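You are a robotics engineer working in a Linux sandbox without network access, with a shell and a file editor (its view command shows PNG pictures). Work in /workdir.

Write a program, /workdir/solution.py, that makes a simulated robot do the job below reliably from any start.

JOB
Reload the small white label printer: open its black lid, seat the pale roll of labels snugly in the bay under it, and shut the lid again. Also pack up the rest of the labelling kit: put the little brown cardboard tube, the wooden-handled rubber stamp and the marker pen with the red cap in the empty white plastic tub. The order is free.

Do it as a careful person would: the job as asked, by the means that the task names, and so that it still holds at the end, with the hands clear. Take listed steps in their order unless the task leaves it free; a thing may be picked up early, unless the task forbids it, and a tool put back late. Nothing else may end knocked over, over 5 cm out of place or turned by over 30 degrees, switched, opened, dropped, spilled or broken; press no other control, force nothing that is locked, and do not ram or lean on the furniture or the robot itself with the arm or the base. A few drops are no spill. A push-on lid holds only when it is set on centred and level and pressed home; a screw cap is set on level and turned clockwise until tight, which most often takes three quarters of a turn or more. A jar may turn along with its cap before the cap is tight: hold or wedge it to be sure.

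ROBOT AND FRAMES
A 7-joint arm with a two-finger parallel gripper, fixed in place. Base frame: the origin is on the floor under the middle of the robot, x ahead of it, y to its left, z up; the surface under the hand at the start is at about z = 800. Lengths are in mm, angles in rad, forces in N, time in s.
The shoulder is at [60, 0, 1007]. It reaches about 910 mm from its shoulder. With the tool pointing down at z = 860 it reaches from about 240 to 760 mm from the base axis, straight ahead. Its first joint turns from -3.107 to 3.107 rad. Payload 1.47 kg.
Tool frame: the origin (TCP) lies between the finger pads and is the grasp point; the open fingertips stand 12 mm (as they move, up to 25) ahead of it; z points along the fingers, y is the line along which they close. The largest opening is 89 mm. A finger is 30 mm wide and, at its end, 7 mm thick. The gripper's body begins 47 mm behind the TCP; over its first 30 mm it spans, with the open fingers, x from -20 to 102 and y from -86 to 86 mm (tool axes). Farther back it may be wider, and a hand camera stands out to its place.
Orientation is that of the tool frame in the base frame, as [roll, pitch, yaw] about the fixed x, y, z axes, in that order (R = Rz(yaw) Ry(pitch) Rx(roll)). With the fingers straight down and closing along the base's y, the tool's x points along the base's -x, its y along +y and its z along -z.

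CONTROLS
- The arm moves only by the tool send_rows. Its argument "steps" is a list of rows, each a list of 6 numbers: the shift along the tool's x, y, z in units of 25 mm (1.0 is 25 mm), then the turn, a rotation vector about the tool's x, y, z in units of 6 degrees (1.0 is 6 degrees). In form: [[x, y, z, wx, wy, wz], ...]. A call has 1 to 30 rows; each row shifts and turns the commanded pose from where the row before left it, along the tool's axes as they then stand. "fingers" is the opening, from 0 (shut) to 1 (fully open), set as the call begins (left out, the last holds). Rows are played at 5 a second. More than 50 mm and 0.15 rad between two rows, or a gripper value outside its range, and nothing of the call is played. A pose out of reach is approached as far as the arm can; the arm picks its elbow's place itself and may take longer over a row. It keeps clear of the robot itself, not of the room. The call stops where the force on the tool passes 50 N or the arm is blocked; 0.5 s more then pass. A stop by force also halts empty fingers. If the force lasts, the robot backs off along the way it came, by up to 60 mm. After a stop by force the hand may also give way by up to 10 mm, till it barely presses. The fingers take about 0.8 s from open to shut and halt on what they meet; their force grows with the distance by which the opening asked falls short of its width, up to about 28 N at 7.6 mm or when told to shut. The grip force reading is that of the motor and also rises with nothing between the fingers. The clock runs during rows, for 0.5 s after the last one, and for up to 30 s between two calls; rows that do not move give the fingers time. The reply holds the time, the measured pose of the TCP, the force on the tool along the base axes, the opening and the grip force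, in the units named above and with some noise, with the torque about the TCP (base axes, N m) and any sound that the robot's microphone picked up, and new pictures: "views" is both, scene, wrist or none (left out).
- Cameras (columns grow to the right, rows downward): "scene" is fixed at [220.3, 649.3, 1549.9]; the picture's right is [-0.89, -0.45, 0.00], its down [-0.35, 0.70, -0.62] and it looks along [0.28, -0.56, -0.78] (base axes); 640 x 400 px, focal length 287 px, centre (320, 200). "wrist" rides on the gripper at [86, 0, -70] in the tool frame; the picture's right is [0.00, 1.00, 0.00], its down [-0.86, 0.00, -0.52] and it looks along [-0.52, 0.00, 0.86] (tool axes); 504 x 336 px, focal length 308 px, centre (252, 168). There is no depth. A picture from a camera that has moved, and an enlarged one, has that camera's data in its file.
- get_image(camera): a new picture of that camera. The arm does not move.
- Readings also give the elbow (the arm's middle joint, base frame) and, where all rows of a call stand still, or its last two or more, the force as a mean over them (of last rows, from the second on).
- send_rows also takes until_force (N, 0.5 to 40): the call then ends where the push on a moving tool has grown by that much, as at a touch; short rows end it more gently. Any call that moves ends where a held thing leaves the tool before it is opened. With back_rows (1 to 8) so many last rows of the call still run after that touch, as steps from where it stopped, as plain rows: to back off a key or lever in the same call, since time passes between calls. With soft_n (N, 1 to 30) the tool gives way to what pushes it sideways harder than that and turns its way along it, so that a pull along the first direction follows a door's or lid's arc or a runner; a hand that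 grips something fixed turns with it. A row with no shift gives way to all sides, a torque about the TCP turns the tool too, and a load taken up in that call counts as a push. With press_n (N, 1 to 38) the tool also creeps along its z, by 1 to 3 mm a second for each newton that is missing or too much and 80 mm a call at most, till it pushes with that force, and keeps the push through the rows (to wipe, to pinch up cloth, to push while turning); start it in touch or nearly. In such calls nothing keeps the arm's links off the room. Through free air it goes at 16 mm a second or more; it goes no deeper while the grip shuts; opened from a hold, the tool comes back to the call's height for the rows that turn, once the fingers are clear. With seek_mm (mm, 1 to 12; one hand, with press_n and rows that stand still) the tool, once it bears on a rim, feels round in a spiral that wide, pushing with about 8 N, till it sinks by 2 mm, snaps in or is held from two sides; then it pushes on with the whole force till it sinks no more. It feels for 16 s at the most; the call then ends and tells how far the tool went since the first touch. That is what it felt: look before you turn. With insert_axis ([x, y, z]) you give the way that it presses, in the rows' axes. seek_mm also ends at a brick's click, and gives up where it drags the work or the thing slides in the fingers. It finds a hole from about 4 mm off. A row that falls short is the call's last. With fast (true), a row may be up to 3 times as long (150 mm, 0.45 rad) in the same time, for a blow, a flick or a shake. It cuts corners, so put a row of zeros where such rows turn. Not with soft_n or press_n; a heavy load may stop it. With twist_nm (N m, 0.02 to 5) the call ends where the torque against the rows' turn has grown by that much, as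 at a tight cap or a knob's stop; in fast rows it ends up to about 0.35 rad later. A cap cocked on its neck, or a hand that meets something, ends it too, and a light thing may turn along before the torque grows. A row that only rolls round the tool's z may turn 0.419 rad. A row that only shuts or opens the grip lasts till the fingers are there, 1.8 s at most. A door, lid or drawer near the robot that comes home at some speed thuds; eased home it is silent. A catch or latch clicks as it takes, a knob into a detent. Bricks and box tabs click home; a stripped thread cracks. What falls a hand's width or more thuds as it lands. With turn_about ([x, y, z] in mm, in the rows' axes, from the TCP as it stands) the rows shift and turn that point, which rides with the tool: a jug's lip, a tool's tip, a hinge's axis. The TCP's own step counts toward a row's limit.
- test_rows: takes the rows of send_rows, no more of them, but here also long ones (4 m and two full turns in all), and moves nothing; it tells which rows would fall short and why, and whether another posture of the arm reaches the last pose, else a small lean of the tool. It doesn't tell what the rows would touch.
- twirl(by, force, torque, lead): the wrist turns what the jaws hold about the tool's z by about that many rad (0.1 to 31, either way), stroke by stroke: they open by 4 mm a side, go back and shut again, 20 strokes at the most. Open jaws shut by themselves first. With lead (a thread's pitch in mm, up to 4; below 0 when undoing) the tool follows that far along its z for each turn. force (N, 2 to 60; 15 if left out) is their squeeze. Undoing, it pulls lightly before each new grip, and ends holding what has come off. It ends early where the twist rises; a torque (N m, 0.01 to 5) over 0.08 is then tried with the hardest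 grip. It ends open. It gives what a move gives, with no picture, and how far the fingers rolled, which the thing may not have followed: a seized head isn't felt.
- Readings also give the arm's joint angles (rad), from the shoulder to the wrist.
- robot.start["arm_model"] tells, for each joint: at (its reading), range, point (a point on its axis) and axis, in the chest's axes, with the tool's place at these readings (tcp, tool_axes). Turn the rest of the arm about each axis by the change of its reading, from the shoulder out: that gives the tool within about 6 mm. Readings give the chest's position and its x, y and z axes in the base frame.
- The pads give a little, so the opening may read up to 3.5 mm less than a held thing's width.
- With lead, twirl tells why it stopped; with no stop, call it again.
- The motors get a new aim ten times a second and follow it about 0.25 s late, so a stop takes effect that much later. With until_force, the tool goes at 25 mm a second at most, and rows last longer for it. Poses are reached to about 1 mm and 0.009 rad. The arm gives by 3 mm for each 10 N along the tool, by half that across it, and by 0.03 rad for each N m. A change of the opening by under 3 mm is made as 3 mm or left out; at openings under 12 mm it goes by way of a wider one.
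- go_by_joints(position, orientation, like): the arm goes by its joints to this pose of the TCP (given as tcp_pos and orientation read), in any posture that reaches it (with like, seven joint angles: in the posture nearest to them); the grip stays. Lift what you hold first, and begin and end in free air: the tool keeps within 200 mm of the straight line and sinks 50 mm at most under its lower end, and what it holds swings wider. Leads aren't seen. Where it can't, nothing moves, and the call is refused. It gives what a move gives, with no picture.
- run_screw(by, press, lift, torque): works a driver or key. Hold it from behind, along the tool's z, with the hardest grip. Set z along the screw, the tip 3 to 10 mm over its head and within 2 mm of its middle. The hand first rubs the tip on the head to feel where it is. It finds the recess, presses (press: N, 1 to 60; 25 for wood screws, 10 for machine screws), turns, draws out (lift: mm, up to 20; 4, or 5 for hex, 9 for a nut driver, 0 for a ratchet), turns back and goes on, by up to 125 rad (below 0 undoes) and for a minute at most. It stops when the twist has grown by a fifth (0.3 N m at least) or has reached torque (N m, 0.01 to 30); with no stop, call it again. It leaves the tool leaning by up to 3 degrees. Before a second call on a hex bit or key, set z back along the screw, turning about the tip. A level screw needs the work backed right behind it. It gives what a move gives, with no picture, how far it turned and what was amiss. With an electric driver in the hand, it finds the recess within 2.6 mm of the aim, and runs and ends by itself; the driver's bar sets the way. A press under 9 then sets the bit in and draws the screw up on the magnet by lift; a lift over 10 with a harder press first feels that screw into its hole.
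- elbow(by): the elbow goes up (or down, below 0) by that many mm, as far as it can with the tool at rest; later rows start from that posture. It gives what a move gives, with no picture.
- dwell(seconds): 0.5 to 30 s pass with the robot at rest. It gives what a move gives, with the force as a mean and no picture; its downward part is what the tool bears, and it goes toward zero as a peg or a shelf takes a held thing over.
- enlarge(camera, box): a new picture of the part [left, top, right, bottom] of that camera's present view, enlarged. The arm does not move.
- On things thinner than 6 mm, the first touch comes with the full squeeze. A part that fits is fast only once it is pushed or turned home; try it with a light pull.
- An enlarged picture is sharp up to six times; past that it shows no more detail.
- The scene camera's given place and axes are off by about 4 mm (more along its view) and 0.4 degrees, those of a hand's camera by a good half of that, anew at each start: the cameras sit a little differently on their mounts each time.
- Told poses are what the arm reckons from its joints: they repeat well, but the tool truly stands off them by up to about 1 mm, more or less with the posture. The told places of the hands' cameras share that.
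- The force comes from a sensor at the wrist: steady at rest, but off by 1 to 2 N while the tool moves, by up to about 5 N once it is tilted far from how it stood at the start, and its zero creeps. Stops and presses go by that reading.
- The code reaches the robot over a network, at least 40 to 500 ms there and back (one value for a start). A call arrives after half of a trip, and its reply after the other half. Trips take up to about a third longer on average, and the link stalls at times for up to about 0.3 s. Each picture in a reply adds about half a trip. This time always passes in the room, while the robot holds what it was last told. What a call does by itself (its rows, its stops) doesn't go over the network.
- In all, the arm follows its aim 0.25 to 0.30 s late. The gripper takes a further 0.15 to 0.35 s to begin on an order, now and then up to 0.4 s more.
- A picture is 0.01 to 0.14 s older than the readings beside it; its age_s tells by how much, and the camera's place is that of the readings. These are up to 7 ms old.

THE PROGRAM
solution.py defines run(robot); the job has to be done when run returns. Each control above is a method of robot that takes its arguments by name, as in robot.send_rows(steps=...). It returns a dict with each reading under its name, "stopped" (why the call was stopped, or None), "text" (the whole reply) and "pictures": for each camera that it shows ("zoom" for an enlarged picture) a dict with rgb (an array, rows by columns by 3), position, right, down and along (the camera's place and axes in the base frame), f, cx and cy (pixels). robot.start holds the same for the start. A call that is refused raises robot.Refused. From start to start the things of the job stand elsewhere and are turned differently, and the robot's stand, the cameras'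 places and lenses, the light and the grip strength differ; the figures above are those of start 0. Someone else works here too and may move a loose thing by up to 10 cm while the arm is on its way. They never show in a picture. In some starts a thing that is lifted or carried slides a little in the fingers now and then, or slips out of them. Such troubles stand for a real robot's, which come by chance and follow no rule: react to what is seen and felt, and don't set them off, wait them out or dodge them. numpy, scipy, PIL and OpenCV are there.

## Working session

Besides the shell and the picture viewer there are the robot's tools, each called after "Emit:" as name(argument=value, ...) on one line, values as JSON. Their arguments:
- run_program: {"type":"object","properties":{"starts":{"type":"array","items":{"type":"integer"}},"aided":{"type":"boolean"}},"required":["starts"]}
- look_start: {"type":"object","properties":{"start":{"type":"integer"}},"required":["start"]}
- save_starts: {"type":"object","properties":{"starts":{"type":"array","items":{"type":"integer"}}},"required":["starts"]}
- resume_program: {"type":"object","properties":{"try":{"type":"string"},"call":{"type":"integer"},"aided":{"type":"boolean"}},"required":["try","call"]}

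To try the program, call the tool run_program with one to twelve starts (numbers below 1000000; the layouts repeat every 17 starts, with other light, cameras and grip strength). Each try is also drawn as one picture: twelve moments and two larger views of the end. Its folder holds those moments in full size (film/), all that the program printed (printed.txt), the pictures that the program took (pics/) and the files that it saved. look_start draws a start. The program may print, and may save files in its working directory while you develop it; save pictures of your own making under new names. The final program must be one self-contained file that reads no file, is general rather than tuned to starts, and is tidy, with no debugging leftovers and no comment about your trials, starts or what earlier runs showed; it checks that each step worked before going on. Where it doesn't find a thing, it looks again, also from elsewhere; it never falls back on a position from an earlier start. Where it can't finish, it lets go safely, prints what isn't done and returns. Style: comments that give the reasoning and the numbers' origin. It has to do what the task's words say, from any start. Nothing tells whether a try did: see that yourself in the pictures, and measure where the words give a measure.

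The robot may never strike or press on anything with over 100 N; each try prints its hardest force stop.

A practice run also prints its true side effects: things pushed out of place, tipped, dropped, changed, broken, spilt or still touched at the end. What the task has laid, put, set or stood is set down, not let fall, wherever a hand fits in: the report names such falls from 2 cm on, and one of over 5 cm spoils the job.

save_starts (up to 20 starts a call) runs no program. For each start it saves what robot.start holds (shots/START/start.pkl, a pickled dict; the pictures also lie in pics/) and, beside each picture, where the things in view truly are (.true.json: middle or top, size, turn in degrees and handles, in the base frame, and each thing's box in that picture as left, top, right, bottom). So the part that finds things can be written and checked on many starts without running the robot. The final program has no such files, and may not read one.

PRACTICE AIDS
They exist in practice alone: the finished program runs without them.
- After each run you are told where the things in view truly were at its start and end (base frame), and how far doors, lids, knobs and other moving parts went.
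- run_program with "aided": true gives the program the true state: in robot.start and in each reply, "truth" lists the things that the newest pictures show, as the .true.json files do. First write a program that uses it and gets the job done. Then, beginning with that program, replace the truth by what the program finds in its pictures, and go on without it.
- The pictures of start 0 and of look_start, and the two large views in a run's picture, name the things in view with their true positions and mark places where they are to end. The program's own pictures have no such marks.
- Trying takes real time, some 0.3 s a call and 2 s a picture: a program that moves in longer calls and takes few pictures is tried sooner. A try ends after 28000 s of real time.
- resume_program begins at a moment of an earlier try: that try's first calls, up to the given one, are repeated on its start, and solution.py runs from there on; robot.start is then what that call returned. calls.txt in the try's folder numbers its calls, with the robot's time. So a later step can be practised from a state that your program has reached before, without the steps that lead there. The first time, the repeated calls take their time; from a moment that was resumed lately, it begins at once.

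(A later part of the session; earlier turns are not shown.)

Emit:
run_program(starts=[17,19,21,23], aided=true)

```text
start 17: the program ran to its end; ended at 313 s after 136 calls; force stops 0; side effects: none; picture: runs/018_start17/film.png
truly, at the start (base frame, mm): label roll lid middle [436.0, -33.0, 876.0], turned to -0.0 degrees (shut 0.0, open 105.0); label roll middle [321.0, 138.0, 824.0], turned -111.0 degrees; spent roll core middle [541.0, -10.0, 806.0], turned 85.0 degrees; empty white tub middle [691.0, -128.0, 830.0], turned 86.0 degrees; rubber stamp middle [528.0, 367.0, 839.0], turned 121.0 degrees; marker pen middle [422.0, 123.0, 809.0], turned 88.0 degrees; label printer middle [386.0, -29.0, 836.0], turned -94.0 degrees
truly, at the end (base frame, mm): label roll lid middle [435.0, -33.0, 878.0], turned to 3.1 degrees (shut 0.0, open 105.0); spent roll core middle [709.0, -95.0, 810.0], turned 93.0 degrees; empty white tub middle [692.0, -128.0, 830.0], turned 86.0 degrees; rubber stamp middle [711.0, -92.0, 824.0], turned 102.0 degrees; marker pen middle [659.0, -131.0, 812.0], turned -81.0 degrees; label printer middle [386.0, -30.0, 836.0], turned -94.0 degrees; avocado middle [559.0, -272.0, 942.0], turned -142.0 degrees; avocado middle [600.0, -275.0, 977.0], turned 76.0 degrees; avocado middle [649.0, -238.0, 955.0], turned 87.0 degrees; avocado middle [611.0, -254.0, 921.0], turned 109.0 degrees; lime middle [675.0, 124.0, 829.0], turned 169.0 degrees; lime middle [708.0, 151.0, 856.0], turned -173.0 degrees; lime middle [667.0, 182.0, 828.0], turned -146.0 degrees; avocado middle [638.0, -288.0, 958.0], turned 78.0 degrees; avocado middle [583.0, -337.0, 955.0], turned 97.0 degrees; lime middle [704.0, 200.0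, 853.0], turned -53.0 degrees
truly, parts that move: label roll lid turns from 0 (shut) to 105 (open) degrees: -0 at the start, -0 to 101.4 on the way, 3.1 at the end; water mister trigger turns from 0 (shut) to 20 (open) degrees: -0 at the start, -0 to -0 on the way, -0 at the end
pen touch -1.9
tube touch -0.4
stamp touch 16.8
rim 0.0 middle 0.14
rim 0.99 middle 0.13
roll touch -0.3
rim 0.95 middle 0.99
roll top True 0.1
rim 0.98 middle 0.99
lid top True 2.8
rim 0.0 middle 0.14
rim 0.0 middle 0.16
Done.

start 19: the program ran to its end; ended at 576 s after 291 calls; force stops 0; side effects: cucumber was pushed out of place; cucumber was pushed out of place; cucumber was pushed out of place; cucumber was pushed out of place; picture: runs/018_start19/film.png
truly, at the start (base frame, mm): label roll lid middle [475.0, -25.0, 876.0], turned to -0.0 degrees (shut 0.0, open 105.0); label roll middle [591.0, 136.0, 824.0], turned -57.0 degrees; spent roll core middle [768.0, 27.0, 806.0], turned 24.0 degrees; empty white tub middle [725.0, -133.0, 830.0], turned 83.0 degrees; rubber stamp middle [496.0, 180.0, 839.0], turned -5.0 degrees; marker pen middle [519.0, 249.0, 809.0], turned -1.0 degrees; label printer middle [426.0, -20.0, 836.0], turned -97.0 degrees
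truly, at the end (base frame, mm): label roll lid middle [475.0, -24.0, 878.0], turned to 3.2 degrees (shut 0.0, open 105.0); spent roll core middle [734.0, -97.0, 810.0], turned 53.0 degrees; empty white tub middle [688.0, -134.0, 830.0], turned 72.0 degrees; rubber stamp middle [496.0, 180.0, 839.0], turned -5.0 degrees; marker pen middle [647.0, -117.0, 813.0], turned 72.0 degrees; label printer middle [426.0, -18.0, 836.0], turned -96.0 degrees; avocado middle [587.0, -271.0, 942.0], turned -144.0 degrees; avocado middle [627.0, -275.0, 977.0], turned 74.0 degrees; avocado middle [549.0, -315.0, 953.0], turned 115.0 degrees; avocado middle [678.0, -241.0, 955.0], turned 84.0 degrees; avocado middle [664.0, -290.0, 958.0], turned 75.0 degrees; avocado middle [577.0, -323.0, 905.0], turned -85.0 degrees; avocado middle [607.0, -336.0, 955.0], turned 95.0 degrees; dark cucumber middle [688.0, -169.0, 825.0], turned 115.0 degrees; deep enamel bowl middle [635.0, -322.0, 898.0], turned 83.0 degrees; lettuce middle [391.0, -392.0, 920.0], turned 83.0 degrees
truly, parts that move: label roll lid turns from 0 (shut) to 105 (open) degrees: -0 at the start, -0 to 101.6 on the way, 3.2 at the end; water mister trigger turns from 0 (shut) to 20 (open) degrees: -0 at the start, -0 to -0 on the way, -0 at the end
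pen touch 3.2
tube touch -0.6
178 s: the tub is nowhere to be seen
236 s: the tub is nowhere to be seen
rim 0.0 middle 0.16
rim 0.99 middle 0.3
roll touch 0.3
rim 0.98 middle 0.99
roll top True 1.0
rim 0.98 middle 0.99
lid top True 2.4
rim 0.0 middle 0.15
396 s: the tub is nowhere to be seen
457 s: the tub is nowhere to be seen
513 s: the tub is nowhere to be seen
571 s: the tub is nowhere to be seen
rim 0.0 middle 0.15
Not done: the pen is not in the tub; the tube is not in the tub; the stamp is not in the tub

start 21: the program ran to its end; ended at 1401 s after 694 calls; force stops 0; side effects: none; picture: runs/018_start21/film.png
truly, at the start (base frame, mm): label roll lid middle [525.0, 95.0, 876.0], turned to -0.0 degrees (shut 0.0, open 105.0); label roll middle [485.0, 183.0, 824.0], turned 170.0 degrees; spent roll core middle [622.0, 171.0, 806.0], turned 38.0 degrees; empty white tub middle [787.0, 21.0, 830.0], turned 91.0 degrees; rubber stamp middle [400.0, 191.0, 839.0], turned -178.0 degrees; marker pen middle [434.0, 347.0, 809.0], turned 22.0 degrees; label printer middle [476.0, 95.0, 836.0], turned -89.0 degrees
truly, at the end (base frame, mm): label roll lid middle [526.0, 98.0, 878.0], turned to 3.2 degrees (shut 0.0, open 105.0); spent roll core middle [820.0, 67.0, 810.0], turned -61.0 degrees; empty white tub middle [787.0, 21.0, 830.0], turned 91.0 degrees; rubber stamp middle [769.0, -19.0, 843.0], turned -56.0 degrees; marker pen middle [787.0, 23.0, 813.0], turned 120.0 degrees; label printer middle [477.0, 97.0, 836.0], turned -89.0 degrees; avocado middle [668.0, -133.0, 942.0], turned -137.0 degrees; avocado middle [709.0, -133.0, 977.0], turned 81.0 degrees; avocado middle [637.0, -183.0, 953.0], turned 123.0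 degrees; avocado middle [718.0, -111.0, 921.0], turned 113.0 degrees; avocado middle [755.0, -92.0, 955.0], turned 92.0 degrees; avocado middle [747.0, -143.0, 958.0], turned 82.0 degrees; avocado middle [697.0, -196.0, 955.0], turned 102.0 degrees; deep enamel bowl middle [722.0, -179.0, 898.0], turned 91.0 degrees; lettuce middle [490.0, -279.0, 920.0], turned 91.0 degrees; lime middle [751.0, 271.0, 829.0], turned 174.0 degrees
truly, parts that move: label roll lid turns from 0 (shut) to 105 (open) degrees: -0 at the start, -0 to 104.2 on the way, 3.2 at the end; water mister trigger turns from 0 (shut) to 20 (open) degrees: -0 at the start, -0 to -0 on the way, -0 at the end
pen touch 1.5
tube touch -3.6
stamp touch -0.1
236 s: the tub is nowhere to be seen
rim 0.0 middle 0.25
rim 0.99 middle 0.0
roll touch 0.1
rim 0.99 middle 0.97
roll top True 1.4
rim 0.99 middle 0.97
lid top True 2.4
rim 0.0 middle 0.16
401 s: the tub is nowhere to be seen
446 s: a move ended early: the arm fell short
489 s: a move ended early: the arm fell short
533 s: a move ended early: the arm fell short
578 s: a move ended early: the arm fell short
622 s: a move ended early: the arm fell short
680 s: the tub is nowhere to be seen
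721 s: a move ended early: the arm fell short
767 s: a move ended early: the arm fell short
813 s: a move ended early: the arm fell short
857 s: a move ended early: the arm fell short
903 s: a move ended early: the arm fell short
944 s: a move ended early: the arm fell short
990 s: a move ended early: the arm fell short
1032 s: a move ended early: the arm fell short
1081 s: a move ended early: the arm fell short
1127 s: a move ended early: the arm fell short
1171 s: a move ended early: the arm fell short
1216 s: a move ended early: the arm fell short
1260 s: a move ended early: the arm fell short
1305 s: a move ended early: the arm fell short
1349 s: a move ended early: the arm fell short
1397 s: a move ended early: the arm fell short
rim 0.0 middle 0.17
Not done: the pen is not in the tub; the tube is not in the tub; the stamp is not in the tub

start 23: the program ran to its end; ended at 582 s after 282 calls; force stops 0; side effects: none; picture: runs/018_start23/film.png
truly, at the start (base frame, mm): label roll lid middle [458.0, 125.0, 876.0], turned to -0.0 degrees (shut 0.0, open 105.0); label roll middle [330.0, 291.0, 824.0], turned -62.0 degrees; spent roll core middle [519.0, 289.0, 806.0], turned -108.0 degrees; empty white tub middle [727.0, 78.0, 830.0], turned 97.0 degrees; rubber stamp middle [271.0, 420.0, 839.0], turned 163.0 degrees; marker pen middle [488.0, 364.0, 809.0], turned 16.0 degrees; label printer middle [410.0, 119.0, 836.0], turned -83.0 degrees
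truly, at the end (base frame, mm): label roll lid middle [458.0, 124.0, 878.0], turned to 3.1 degrees (shut 0.0, open 105.0); spent roll core middle [714.0, 37.0, 810.0], turned -37.0 degrees; empty white tub middle [727.0, 78.0, 830.0], turned 97.0 degrees; rubber stamp middle [732.0, 116.0, 843.0], turned -53.0 degrees; marker pen middle [726.0, 78.0, 813.0], turned -53.0 degrees; label printer middle [409.0, 118.0, 836.0], turned -83.0 degrees; avocado middle [624.0, -88.0, 942.0], turned -131.0 degrees; avocado middle [665.0, -83.0, 977.0], turned 87.0 degrees; avocado middle [672.0, -61.0, 921.0], turned 119.0 degrees; avocado middle [707.0, -38.0, 955.0], turned 98.0 degrees; avocado middle [598.0, -140.0, 953.0], turned 129.0 degrees; lime middle [665.0, 323.0, 829.0], turned 180.0 degrees; avocado middle [704.0, -89.0, 958.0], turned 88.0 degrees; lime middle [692.0, 355.0, 856.0], turned -162.0 degrees; avocado middle [627.0, -142.0, 905.0], turned -71.0 degrees; lime middle [646.0, 379.0, 828.0], turned -135.0 degrees
truly, parts that move: label roll lid turns from 0 (shut) to 105 (open) degrees: -0 at the start, -0 to 103.4 on the way, 3.1 at the end
pen touch -0.4
tube touch -2.6
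stamp touch 0.3
236 s: the tub is nowhere to be seen
rim 0.01 middle 0.22
rim 0.99 middle 0.12
290 s: the roll slipped out
rim 0.99 middle 0.07
roll touch -0.3
rim 0.99 middle 0.99
roll top True 0.4
rim 0.97 middle 0.99
lid top True 2.2
rim 0.01 middle 0.27
416 s: the tub is nowhere to be seen
469 s: the tub is nowhere to be seen
522 s: the tub is nowhere to be seen
578 s: the tub is nowhere to be seen
rim 0.0 middle 0.22
Not done: the pen is not in the tub; the tube is not in the tub; the stamp is not in the tub
```

```bash
cd /workdir; wc -l src/*.py; cat build.sh; cat src/a_head.py src/b_models.py
```

```text
  107 src/a_head.py
  138 src/b_models.py
  264 src/c_vision.py
  156 src/d_arm.py
  217 src/e_plan.py
  473 src/f_job.py
   44 src/z_dev.py
 1399 total
#!/bin/bash
cd /workdir
cat src/a_head.py src/b_models.py src/c_vision.py src/d_arm.py src/e_plan.py src/f_job.py > solution.py
[ "$1" = dev ] && cat src/z_dev.py >> solution.py
python -c "import solution" && wc -l solution.py
"""Reload the label printer and pack the rest of the labelling kit into the empty tub.

Everything is found with the hand camera, by fitting the outlines of simple solid models to
its pictures. Each thing is looked at again just before it is touched, since it may have been
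moved, and every grip, set-down and lid stroke is checked before the next step begins.

Lengths are in mm, angles in rad, forces in N. A thing's own frame has its origin on the
surface that it rests on, x along its length and z up. Its pose is (x, y, z, yaw) in the base
frame. The hand's orientation is given as a heading (where its camera side points) and a lean
(a level vector: which way the fingertips tilt from straight down, and by how much).
"""
import copy
import itertools
from dataclasses import dataclass, replace
from functools import cached_property, lru_cache, partial

import cv2
import numpy as np
from scipy import ndimage
from scipy.spatial.transform import Rotation

TABLE = 800.0                           # height of the counter
UP = np.array([0.0, 0.0, 1.0])
UPRIGHT = np.zeros(3)                   # no lean


# ---------------------------------------------------------------------------------- geometry

def ahead(angle):
    """The level unit vector with this heading."""
    return np.array([np.cos(angle), np.sin(angle), 0.0])


def wrap(angle, period=2 * np.pi):
    return (angle + period / 2) % period - period / 2


def turn(rotvec):
    return Rotation.from_rotvec(rotvec).as_matrix()


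def to_base(pose, points):
    return np.asarray(points, float) @ turn(UP * pose[3]).T + pose[:3]


def to_own(pose, points):
    return (np.asarray(points, float) - pose[:3]) @ turn(UP * pose[3])


def tool_axes(heading, lean=UPRIGHT):
    return turn(np.cross(lean, UP)) @ turn(UP * heading) @ np.diag([1.0, -1.0, -1.0])


def heading_and_lean(axes):
    """The inverse of tool_axes."""
    level = axes[:, 2] * [1, 1, 0]
    size = np.linalg.norm(level)
    lean = level * np.arctan2(size, -axes[2, 2]) / max(size, 1e-9)
    x = turn(np.cross(UP, lean)) @ axes[:, 0]
    return np.arctan2(x[1], x[0]), lean


def box(xs, ys, zs):
    return np.array(list(itertools.product(xs, ys, zs)), float)


def circle(radius, count=24):
    angles = np.arange(count) * 2 * np.pi / count
    return radius * np.cos(angles), radius * np.sin(angles)


def rod(radius, start, end):
    """A cylinder that lies on the ground along x."""
    y, z = circle(radius)
    return np.vstack([np.c_[np.full_like(y, x), y, z + radius] for x in (start, end)])


def discs(*levels):
    """A solid of revolution about z, from (radius, height) pairs."""
    return np.vstack([np.c_[(*circle(radius), np.full(24, z))] for radius, z in levels])


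def rounded(half_x, half_y, radius, z):
    """A level rectangle with round corners."""
    x, y = circle(radius, 32)
    return np.c_[x + np.sign(x + 1e-6) * (half_x - radius),
                 y + np.sign(y + 1e-6) * (half_y - radius), np.full(32, z)]


def skin(solids, spacing):
    """Points about this far apart on the faces of the boxes that enclose these solids."""
    points = []
    for solid in solids:
        low, high = solid.min(0), solid.max(0)
        grid = box(*(np.linspace(a, b, max(round((b - a) / spacing), 1) + 1)
                     for a, b in zip(low, high)))
        points.append(grid[((grid == low) | (grid == high)).any(1)])
    return np.vstack(points)


def box_distance(points, solid):
    """Signed distance from the box that encloses the points of `solid`."""
    low, high = solid.min(0), solid.max(0)
    out = np.maximum(low - points, points - high)
    return np.linalg.norm(np.maximum(out, 0), axis=-1) + np.minimum(out.max(-1), 0)


# ------------------------------------------------------------------------------------ models

@dataclass(eq=False)
class Shape:
    """A thing in one resting position, as convex parts. Later parts hide earlier ones."""
    parts: list                         # (colour, corner points)
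    key: int                            # the part whose colour blob starts a search
    period: float                       # the turn after which it looks the same again
    grain: float                        # half the width of its narrowest part, 8 at most
    filled: tuple = None                # the parts that show one even colour (default: all)

    def tipped(self, rotvec):
        """The same thing after it has fallen over by this rotation."""
        parts = [(colour, points @ turn(rotvec).T) for colour, points in self.parts]
        every = np.vstack([points for _, points in parts])
        shift = (every.min(0) + every.max(0)) / 2 * [1, 1, 0] + UP * every[:, 2].min()
        return Shape([(colour, points - shift) for colour, points in parts],
                     self.key, 2 * np.pi, self.grain, self.filled)


# The sizes below are those of the things themselves.
ROLL_RADIUS, ROLL_LENGTH = 24.0, 57.0
TUBE_RADIUS, TUBE_LENGTH = 6.0, 57.0
PEN_RADIUS = 8.5
KNOB_RADIUS, KNOB_HEIGHT = 16.0, 62.0
TUB_HALF = np.array([92.5, 67.5])       # the outside of its 7 mm wide rim
TUB_CORNER, TUB_HEIGHT, TUB_FLOOR = 22.0, 60.0, 4.0
TUB_TAPER = 0.19                        # its walls draw in by 10 mm from rim to floor
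# The printer's x runs from its paper tray to the hinge at its back.
HINGE = np.array([92.0, 0.0, 75.0])
BAY = np.array([53.0, 0.0, 14.0])       # middle of the floor of the 68 mm square bay
BAY_RIM, LID_TOP = 72.0, 78.0
BAY_SIDES = box(np.arange(20, 87, 3), (-36, 36), [BAY_RIM])
BAY_MIDDLE = BAY + box(np.arange(-10, 11, 5), np.arange(-15, 16, 5), [2 * ROLL_RADIUS])
TAB, TAB_WIDTH = np.array([22.0, 0.0, 87.0]), 32.0
LID_AJAR, LID_OPEN = np.radians([54, 105])      # half way, and at the hinge's stop

ROLL = Shape([("pale", rod(ROLL_RADIUS, -ROLL_LENGTH / 2, ROLL_LENGTH / 2))], 0, np.pi, 8)
ROLL_ON_END = Shape([("pale", discs((ROLL_RADIUS, 0), (ROLL_RADIUS, ROLL_LENGTH)))], 0, 0.1, 8)
TUBE = Shape([("wood", rod(TUBE_RADIUS, -TUBE_LENGTH / 2, TUBE_LENGTH / 2))], 0, np.pi, 5)
PEN = Shape([("red", rod(PEN_RADIUS, -67, -59)), ("pale", rod(PEN_RADIUS, -59, 23)),
             ("red", rod(9, 25, 65))], 2, 2 * np.pi, 6)
STAMP = Shape([("wood", box((-30, 30), (-14, 14), (3, 18))),
               ("wood", discs((7.5, 18), (7.5, 36))),
               ("wood", discs((7.5, 36), (14.5, 54), (KNOB_RADIUS, KNOB_HEIGHT), (15, 68),
                              (11.5, 74), (5, 78)))],
              2, np.pi, 7, filled=(1, 2))       # the block bears a white label
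# A fallen stamp rests on its knob and on a long or on a short edge of its block.
STAMP_ON_SIDE = STAMP.tipped([np.pi / 2, 0, 0])
STAMP_ON_END = STAMP.tipped([0, np.radians(107), 0])
TUB = Shape([("pale", rounded(*TUB_HALF, TUB_CORNER, TUB_HEIGHT - 1))], 0, np.pi, 8)


def swung(points, angle):
    """Points of the shut lid, once it is open by this angle."""
    return (np.asarray(points, float) - HINGE) @ turn([0, angle, 0]).T + HINGE


def printer_shape(lid_angle):
    body = np.vstack([rounded(41, 39, 6, z) for z in (10, 61)]) + [-27, 0, 0]
    return Shape([("green", box((-92, -68), (-33, 33), (33, 34))),
                  ("pale", box((14, 92), (-39, 39), (6, BAY_RIM))),
                  ("pale", body),
                  ("dark", swung(box((14, 92), (-39, 39), (73, LID_TOP)), lid_angle)),
                  ("dark", swung(box((19, 25), (-16, 16), (LID_TOP, 96)), lid_angle))],
                 2, 2 * np.pi, 8, filled=(0, 2, 3))     # the open bay is dark with shadow


PRINTER_SHUT, PRINTER_AJAR, PRINTER_OPEN = map(printer_shape, (0.0, LID_AJAR, LID_OPEN))

SHAPES = {"printer": [PRINTER_SHUT, PRINTER_AJAR, PRINTER_OPEN], "tub": [TUB],
          "roll": [ROLL, ROLL_ON_END], "pen": [PEN],
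          "stamp": [STAMP, STAMP_ON_SIDE, STAMP_ON_END], "tube": [TUBE]}


@dataclass(eq=False)
class Thing:
    shape: Shape
    pose: np.ndarray
    score: float = 1.0                  # how well the picture matched, 0 to 1
    seen: float = 1.0                   # the share of its outline that was in the picture

    def solids(self):
        return [to_base(self.pose, points) for _, points in self.shape.parts]

    def distance(self, points):
        """Signed distance of base frame points from this thing; for the tub, from its wall."""
        own = to_own(self.pose, points)
        if self.shape is not TUB:
            return np.min([box_distance(own, solid) for _, solid in self.shape.parts], axis=0)
        depth = TUB_HEIGHT - own[..., 2]
        across = np.abs(beyond_rim(own) + 3.5 + TUB_TAPER * np.maximum(depth, 0)) - 3.5
        return np.where(depth > 0, across, np.hypot(np.maximum(across, 0), depth))


def beyond_rim(own):
    """How far points in the tub's frame lie outside its rim, seen from above."""
    out = np.abs(own[..., :2]) - TUB_HALF + TUB_CORNER
    return (np.linalg.norm(np.maximum(out, 0), axis=-1) + np.minimum(out.max(-1), 0)
            - TUB_CORNER)


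CAMERA = np.array([86.0, 0.0, -70.0])   # in the tool frame
CAMERA_TILT = np.arcsin(0.5174)         # it looks back toward the fingertips by this much
FULL_OPENING = 89.0


def tip_length(opening):
    """How far the fingertips stand ahead of the TCP: 12 mm wide open, 25 mm at most.

    The fingers swing on 55 mm links, which stand straight at an opening of 18 mm.
    """
    return np.sqrt(55.0 ** 2 - (opening / 2 - 9) ** 2) - 30.0


def finger_boxes(opening):
    """Both fingers in the tool frame: tip plate, the rib on its back, joint, link and knuckle."""
    tip, half = tip_length(opening), opening / 2
    one = [box((-15, 15), (half, half + 7), (tip - 38, tip)),
           box((-8, 8), (half + 7, half + 14), (tip - 38, tip - 7)),
           box((-16, 16), (half, half + 19), (tip - 57, tip - 35)),
           box((-12, 12), (half + 12, half + 34), (tip - 68, tip - 54)),
           box((-7, 7), (half + 30, min(half + 50, 86)), (tip - 85, tip - 64))]
    return one + [solid * [1, -1, 1] for solid in one]


# Palm, housing, wrist, the block on the housing's back, the camera's bracket and the camera.
HAND_BODY = [box((-24, 24), (-51, 51), (-85, -47)), box((-35, 35), (-50, 50), (-147, -85)),
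             box((-42, 42), (-50, 50), (-220, -147)), box((-56, -35), (-18, 18), (-120, -83)),
             box((35, 72), (-10, 10), (-125, -88)), box((72, 110), (-18, 18), (-100, -62))]


@lru_cache
def hand_points(opening):
    """Points all over the hand, in the tool frame."""
    return np.vstack([skin(finger_boxes(opening), 12), skin(HAND_BODY, 20)])
```

```bash
cd /workdir; cat src/c_vision.py
```

```text
# ------------------------------------------------------------------------------------ vision

MAT_DRIFT = np.array([0.15, 0.015, 0.015])


def ramp(value, low, high):
    """0 at `low`, 1 at `high`, straight in between."""
    return np.clip((value - low) / (high - low), 0, 1)


def blur(image, sigma):
    return cv2.GaussianBlur(image, (0, 0), sigma)


def log_colour(rgb):
    """Brightness, red over green and green over blue, as logarithms: light only shifts them."""
    log = np.log(rgb + 4)
    return np.stack([log.mean(-1), log[..., 0] - log[..., 1], log[..., 1] - log[..., 2]], -1)


def mat_colour(colours, guess):
    """The commonest colour near `guess`."""
    colours = colours[::4, ::4].reshape(-1, 3)
    for spread in ([0.3, 0.04, 0.04], [0.15, 0.03, 0.03], [0.1, 0.03, 0.03]):
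        weights = np.exp(-0.5 * (((colours - guess) / spread) ** 2).sum(1)) + 1e-12
        guess = weights @ colours / weights.sum()
    return guess


def bare_ground(colours):
    """1 on large smooth areas. Fruit, crates and bowls are full of edges."""
    colours = blur(colours, 1.0) * np.float32([1, 2, 2])
    slope = np.sqrt((np.array(np.gradient(colours, axis=(0, 1))) ** 2).sum((0, 3)))
    smooth = cv2.morphologyEx(np.uint8(slope < 0.03), cv2.MORPH_OPEN, np.ones((5, 5)))
    _, areas, sizes, _ = cv2.connectedComponentsWithStats(smooth)
    return np.float32(sizes[areas, cv2.CC_STAT_AREA] > 4000) * smooth


class View:
    """A picture of the hand camera, with its colours taken relative to the grey mat."""

    def __init__(self, reply, mat=None, offset=(0.0, 0.0), held=()):
        picture = reply["pictures"]["wrist"]
        self.axes = np.array([picture[k] for k in ("right", "down", "along")], float)
        self.position = np.array(picture["position"], float) + np.dot(offset, self.axes[:2])
        self.focal = picture["f"]
        self.centre = np.array([picture["cx"], picture["cy"]]) - 0.5    # as array indices
        rgb = blur(picture["rgb"].astype(np.float32), 0.6)
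        self.size = rgb.shape[:2]
        colours = log_colour(rgb)
        if mat is None:                 # the mat fills most of the middle of a first view
            rows, columns = self.size
            middle = colours[rows // 8:rows * 5 // 8, columns // 3:columns * 5 // 6]
            mat = mat_colour(colours, np.median(middle.reshape(-1, 3), axis=0))
        # Exposure changes a little with the view, tint hardly does.
        self.mat = mat + np.clip(mat_colour(colours, mat) - mat, -MAT_DRIFT, MAT_DRIFT)
        self.light, warm, yellow = np.moveaxis((colours - self.mat).astype(np.float32), -1, 0)
        # Typical (light, warm, yellow): white things (0.7, 0, 0.1), the tub (0.55, -0.07, 0),
        # wood and card (0.3, 0.18, 0.35), the cap (0, 0.9, 0.1), the tray (-0.35, -0.35, 0.2).
        pale = (ramp(self.light, 0.12, 0.35) * ramp(np.abs(warm), 0.2, 0.13)
                * ramp(yellow, 0.33, 0.25) * ramp(warm + yellow, -0.22, -0.14))
        self.match = {
            "pale": pale, "dark": 1 - pale,
            "wood": ramp(yellow, 0.14, 0.25) * ramp(warm, 0.03, 0.1) * ramp(warm, 0.6, 0.45),
            "red": ramp(warm - yellow, 0.1, 0.3) * ramp(warm, 0.2, 0.35),
            "green": ramp(warm, -0.08, -0.2)}
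        # Edges are placed on plain differences, which blur alike on both of their sides. Each
        # is scaled so that a clear edge of that colour gives a step of about 2.
        scale = np.exp(self.mat[0] + np.array([[2, 1], [-1, 1], [-1, -2]]) @ self.mat[1:] / 3)
        red, green, blue = np.moveaxis(rgb / scale.astype(np.float32), -1, 0)
        self.edge = {"pale": (red + green + blue) * 1.3, "wood": (red - blue) * 5,
                     "red": (red - green) * 4, "green": (green - red) * 16}
        self.blurred = {}
        self.bare = bare_ground(colours)
        tcp = np.array(reply["tcp_pos"], float)
        axes = Rotation.from_euler("xyz", reply["orientation"]).as_matrix()
        own = [solid @ axes.T + tcp for solid in finger_boxes(reply["width"]) + list(held)]
        self.visible = 1 - self.cover(own, 5).astype(np.float32)

    def project(self, points):
        local = (points - self.position) @ self.axes.T
        return self.centre + self.focal * local[..., :2] / np.maximum(local[..., 2:], 5)

    def on_level(self, pixel, height):
        """Where the ray through a pixel meets the level plane at this height."""
        ray = (pixel - self.centre) / self.focal @ self.axes[:2] + self.axes[2]
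        return self.position + ray * (height - self.position[2]) / np.minimum(ray[..., 2:], -1e-3)

    def pixel_size(self, points):
        return np.maximum((points - self.position) @ self.axes[2], 5) / self.focal

    def cover(self, solids, margin=0):
        """The pixels that these convex solids cover."""
        mask = np.zeros(self.size, np.uint8)
        for solid in solids:
            corners = np.clip(self.project(solid), -5000, 5000).round().astype(np.int32)
            cv2.fillConvexPoly(mask, cv2.convexHull(corners), 1)
        return cv2.dilate(mask, np.ones((2 * margin + 1,) * 2, np.uint8))

    def without(self, things):
        """This view, with the parts that these things take up left out."""
        view = copy.copy(self)
        solids = [solid for thing in things for solid in thing.solids()]
        view.visible = self.visible * (1 - self.cover(solids, 2))
        return view

    def share(self, image, points):
        """The mean of an image over those of the points that are in view."""
        pixels = self.project(points)[None]
        shown = self.sample(self.visible, pixels)
        return (self.sample(image, pixels) * shown).sum() / (shown.sum() + 0.5)

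    def ground_map(self, things):
        """1 on bare ground and on these things, -1 on clutter, 0 where it does not show."""
        known, near = self.bare > 0, self.bare > 0
        for thing in things:            # dark fruit may hang over the tub's rim
            own = blur(self.light, 3) > 0.1 if thing.shape is TUB else True
            known = known | (self.cover(thing.solids()) > 0) & own
            near = near | (self.cover(thing.solids(), 8) > 0) & own
        # Mere lines, such as the mat's border and the edges of shadows, are no clutter.
        clutter = cv2.morphologyEx(np.uint8(~near), cv2.MORPH_OPEN, np.ones((15, 15)))
        return (np.float32(known) - clutter) * self.visible

    @staticmethod
    def sample(image, pixels, outside=0.0):
        pixels = np.ascontiguousarray(pixels, np.float32)
        return cv2.remap(image, pixels, None, cv2.INTER_LINEAR, borderValue=outside)

    def edge_map(self, colour, reach):
        """The edge image of a colour, smoothed to suit samples `reach` pixels off the edge."""
        step = max(round(np.log2(reach) * 2), 0)
        if (colour, step) not in self.blurred:
            self.blurred[colour, step] = blur(self.edge[colour], 0.55 * 2 ** (step / 2))
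        return self.blurred[colour, step]


class Template:
    """What a shape should look like near one pose: points on its outline and inside it."""

    def __init__(self, view, shape, pose):
        self.view = view
        hulls = []
        for _, points in shape.parts:
            pixels = view.project(to_base(pose, points)).astype(np.float32)
            order = cv2.convexHull(pixels, returnPoints=False)[:, 0]
            sides = np.roll(pixels[order], -1, 0) - pixels[order]
            lengths = np.linalg.norm(sides, axis=1) + 1e-6
            normals = sides[:, ::-1] * [1, -1] / lengths[:, None]
            hulls.append((points[order], lengths, normals, (normals * pixels[order]).sum(1)))
        colours = np.array([colour for colour, _ in shape.parts] + ["none"])

        def part_at(pixels):
            top = np.full(len(pixels), -1)
            for index, (_, _, normals, limits) in enumerate(hulls):
                top[(pixels @ normals.T <= limits).all(1)] = index
            return top

        spacing = sum(hull[1].sum() for hull in hulls) / 140
        self.outline, self.inside = [], []
        for index, (corners, lengths, normals, _) in enumerate(hulls):
            ends = np.cumsum(lengths)
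            along = np.arange(0.5 * min(spacing, ends[-1]), ends[-1], spacing)
            side = np.searchsorted(ends, along)
            share = ((ends[side] - along) / lengths[side])[:, None]
            points = corners[side] * share + np.roll(corners, -1, 0)[side] * (1 - share)
            pixels, normals = view.project(to_base(pose, points)), normals[side]
            within, beyond = part_at(pixels - normals), colours[part_at(pixels + 2 * normals)]
            colour = colours[index]
            keep = (within == index) & (beyond != colour)
            if colour == "dark":        # the lid is as dark as the mat: only its edge on white
                keep, normals = keep & (beyond == "pale"), -normals
            if keep.any():
                self.outline.append(("pale" if colour == "dark" else colour,
                                     points[keep], normals[keep]))
            if shape.filled is None or index in shape.filled:
                middle = points.mean(0)
                inner = np.vstack([middle + (points[::3] - middle) * k for k in (0.25, 0.65)])
                inner = inner[part_at(view.project(to_base(pose, inner))) == index]
                if len(inner):
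                    self.inside.append((colour, inner))

    def pixels(self, poses, points):
        cos, sin = np.cos(poses[:, 3:]), np.sin(poses[:, 3:])
        x, y, z = points.T
        turned = np.stack([cos * x - sin * y, sin * x + cos * y, z + 0 * cos], -1)
        return self.view.project(turned + poses[:, None, :3])

    def rate(self, poses, reach):
        """(match, share of the outline in view) for each pose.

        The match is the colour step across the outline, `reach` pixels to either side, times
        the share of the inside that has the right colour.
        """
        view = self.view
        steps, shown, fills, fill_shown = [], [], [], []
        for colour, points, normals in self.outline:
            pixels, image = self.pixels(poses, points), view.edge_map(colour, reach)
            inner, outer = pixels - reach * normals, pixels + reach * normals
            steps.append(np.tanh(view.sample(image, inner) - view.sample(image, outer)))
            shown.append(view.sample(view.visible, inner) * view.sample(view.visible, outer))
        for colour, points in self.inside:
            pixels = self.pixels(poses, points)
            fills.append(view.sample(view.match[colour], pixels))
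            fill_shown.append(view.sample(view.visible, pixels))
        if not steps or not fills:
            return np.zeros(len(poses)), np.zeros(len(poses))
        steps, shown, fills, fill_shown = map(np.hstack, (steps, shown, fills, fill_shown))
        step = np.maximum((steps * shown).sum(1), 0) / (shown.sum(1) + 3)
        fill = (fills * fill_shown).sum(1) / (fill_shown.sum(1) + 0.5)
        return step * fill, shown.mean(1)


def best_nearby(view, shape, pose, step, turns):
    """The best pose on a grid two steps to each side, and `turns` steps round."""
    radius = max(np.linalg.norm(points[:, :2], axis=1).max() for _, points in shape.parts)
    shifts = np.arange(-2, 3) * step
    grid = itertools.product(shifts, shifts, [0], np.arange(-turns, turns + 1) * step / radius)
    poses = pose + np.array(list(grid))
    reach = max(max(step, 1.8) / view.pixel_size(pose[:3]), 1.5)    # models are good to 2 mm
    score, seen = Template(view, shape, pose).rate(poses, reach)
    best = np.argmax(score * ramp(seen, 0.2, 0.5))      # do not slide out of the picture
    return Thing(shape, poses[best], score[best], seen[best])


def refine(view, thing, step=None):
    """Fit a thing that lies within two steps of its given pose, to a quarter of a mm."""
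    step = step or thing.shape.grain
    while step > 0.15:
        thing = best_nearby(view, thing.shape, thing.pose, step, 2)
        step *= 0.55
    return thing


def search(view, shape, allowed, ground=TABLE):
    """Fit the shape to the blobs of its colour at which allowed(point) holds; best first."""
    colour, points = shape.parts[shape.key]
    half = np.ptp(points, axis=0)[:2].min() / 2
    key = points.mean(0) * [1, 1, 0] + UP * (points[:, 2].max() - min(half, 12))
    radius = half / view.pixel_size(view.on_level(view.centre, ground + key[2]))
    shrink = max(radius / 4, 1)         # blobs show as well in a smaller picture
    image = cv2.resize(view.match[colour] * view.visible, None, fx=1 / shrink, fy=1 / shrink,
                       interpolation=cv2.INTER_AREA)
    blobs = blur(image, 0.7 * radius / shrink) - blur(image, 1.8 * radius / shrink)
    rough = []
    for _ in range(30):
        row, column = np.unravel_index(blobs.argmax(), blobs.shape)
        if blobs[row, column] < 0.1 or len(rough) == 8:
            break
        cv2.circle(blobs, (int(column), int(row)), int(1.5 * radius / shrink) + 1, 0, -1)
        spot = view.on_level((np.array([column, row]) + 0.5) * shrink - 0.5, ground + key[2])
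        if allowed(spot):
            starts = [np.append(spot - turn(UP * yaw) @ key, yaw)
                      for yaw in np.arange(0, shape.period - 0.01, np.pi / 12)]
            rough.append(max((best_nearby(view, shape, pose, shape.grain, 1) for pose in starts),
                             key=trust))
    return sorted((refine(view, thing) for thing in rough if thing.score > 0.15),
                  key=trust, reverse=True)


def trust(thing):
    """A match counts for less where much of the thing was hidden."""
    return thing.score * (0.4 + 0.6 * ramp(thing.seen, 0.3, 0.9))
```

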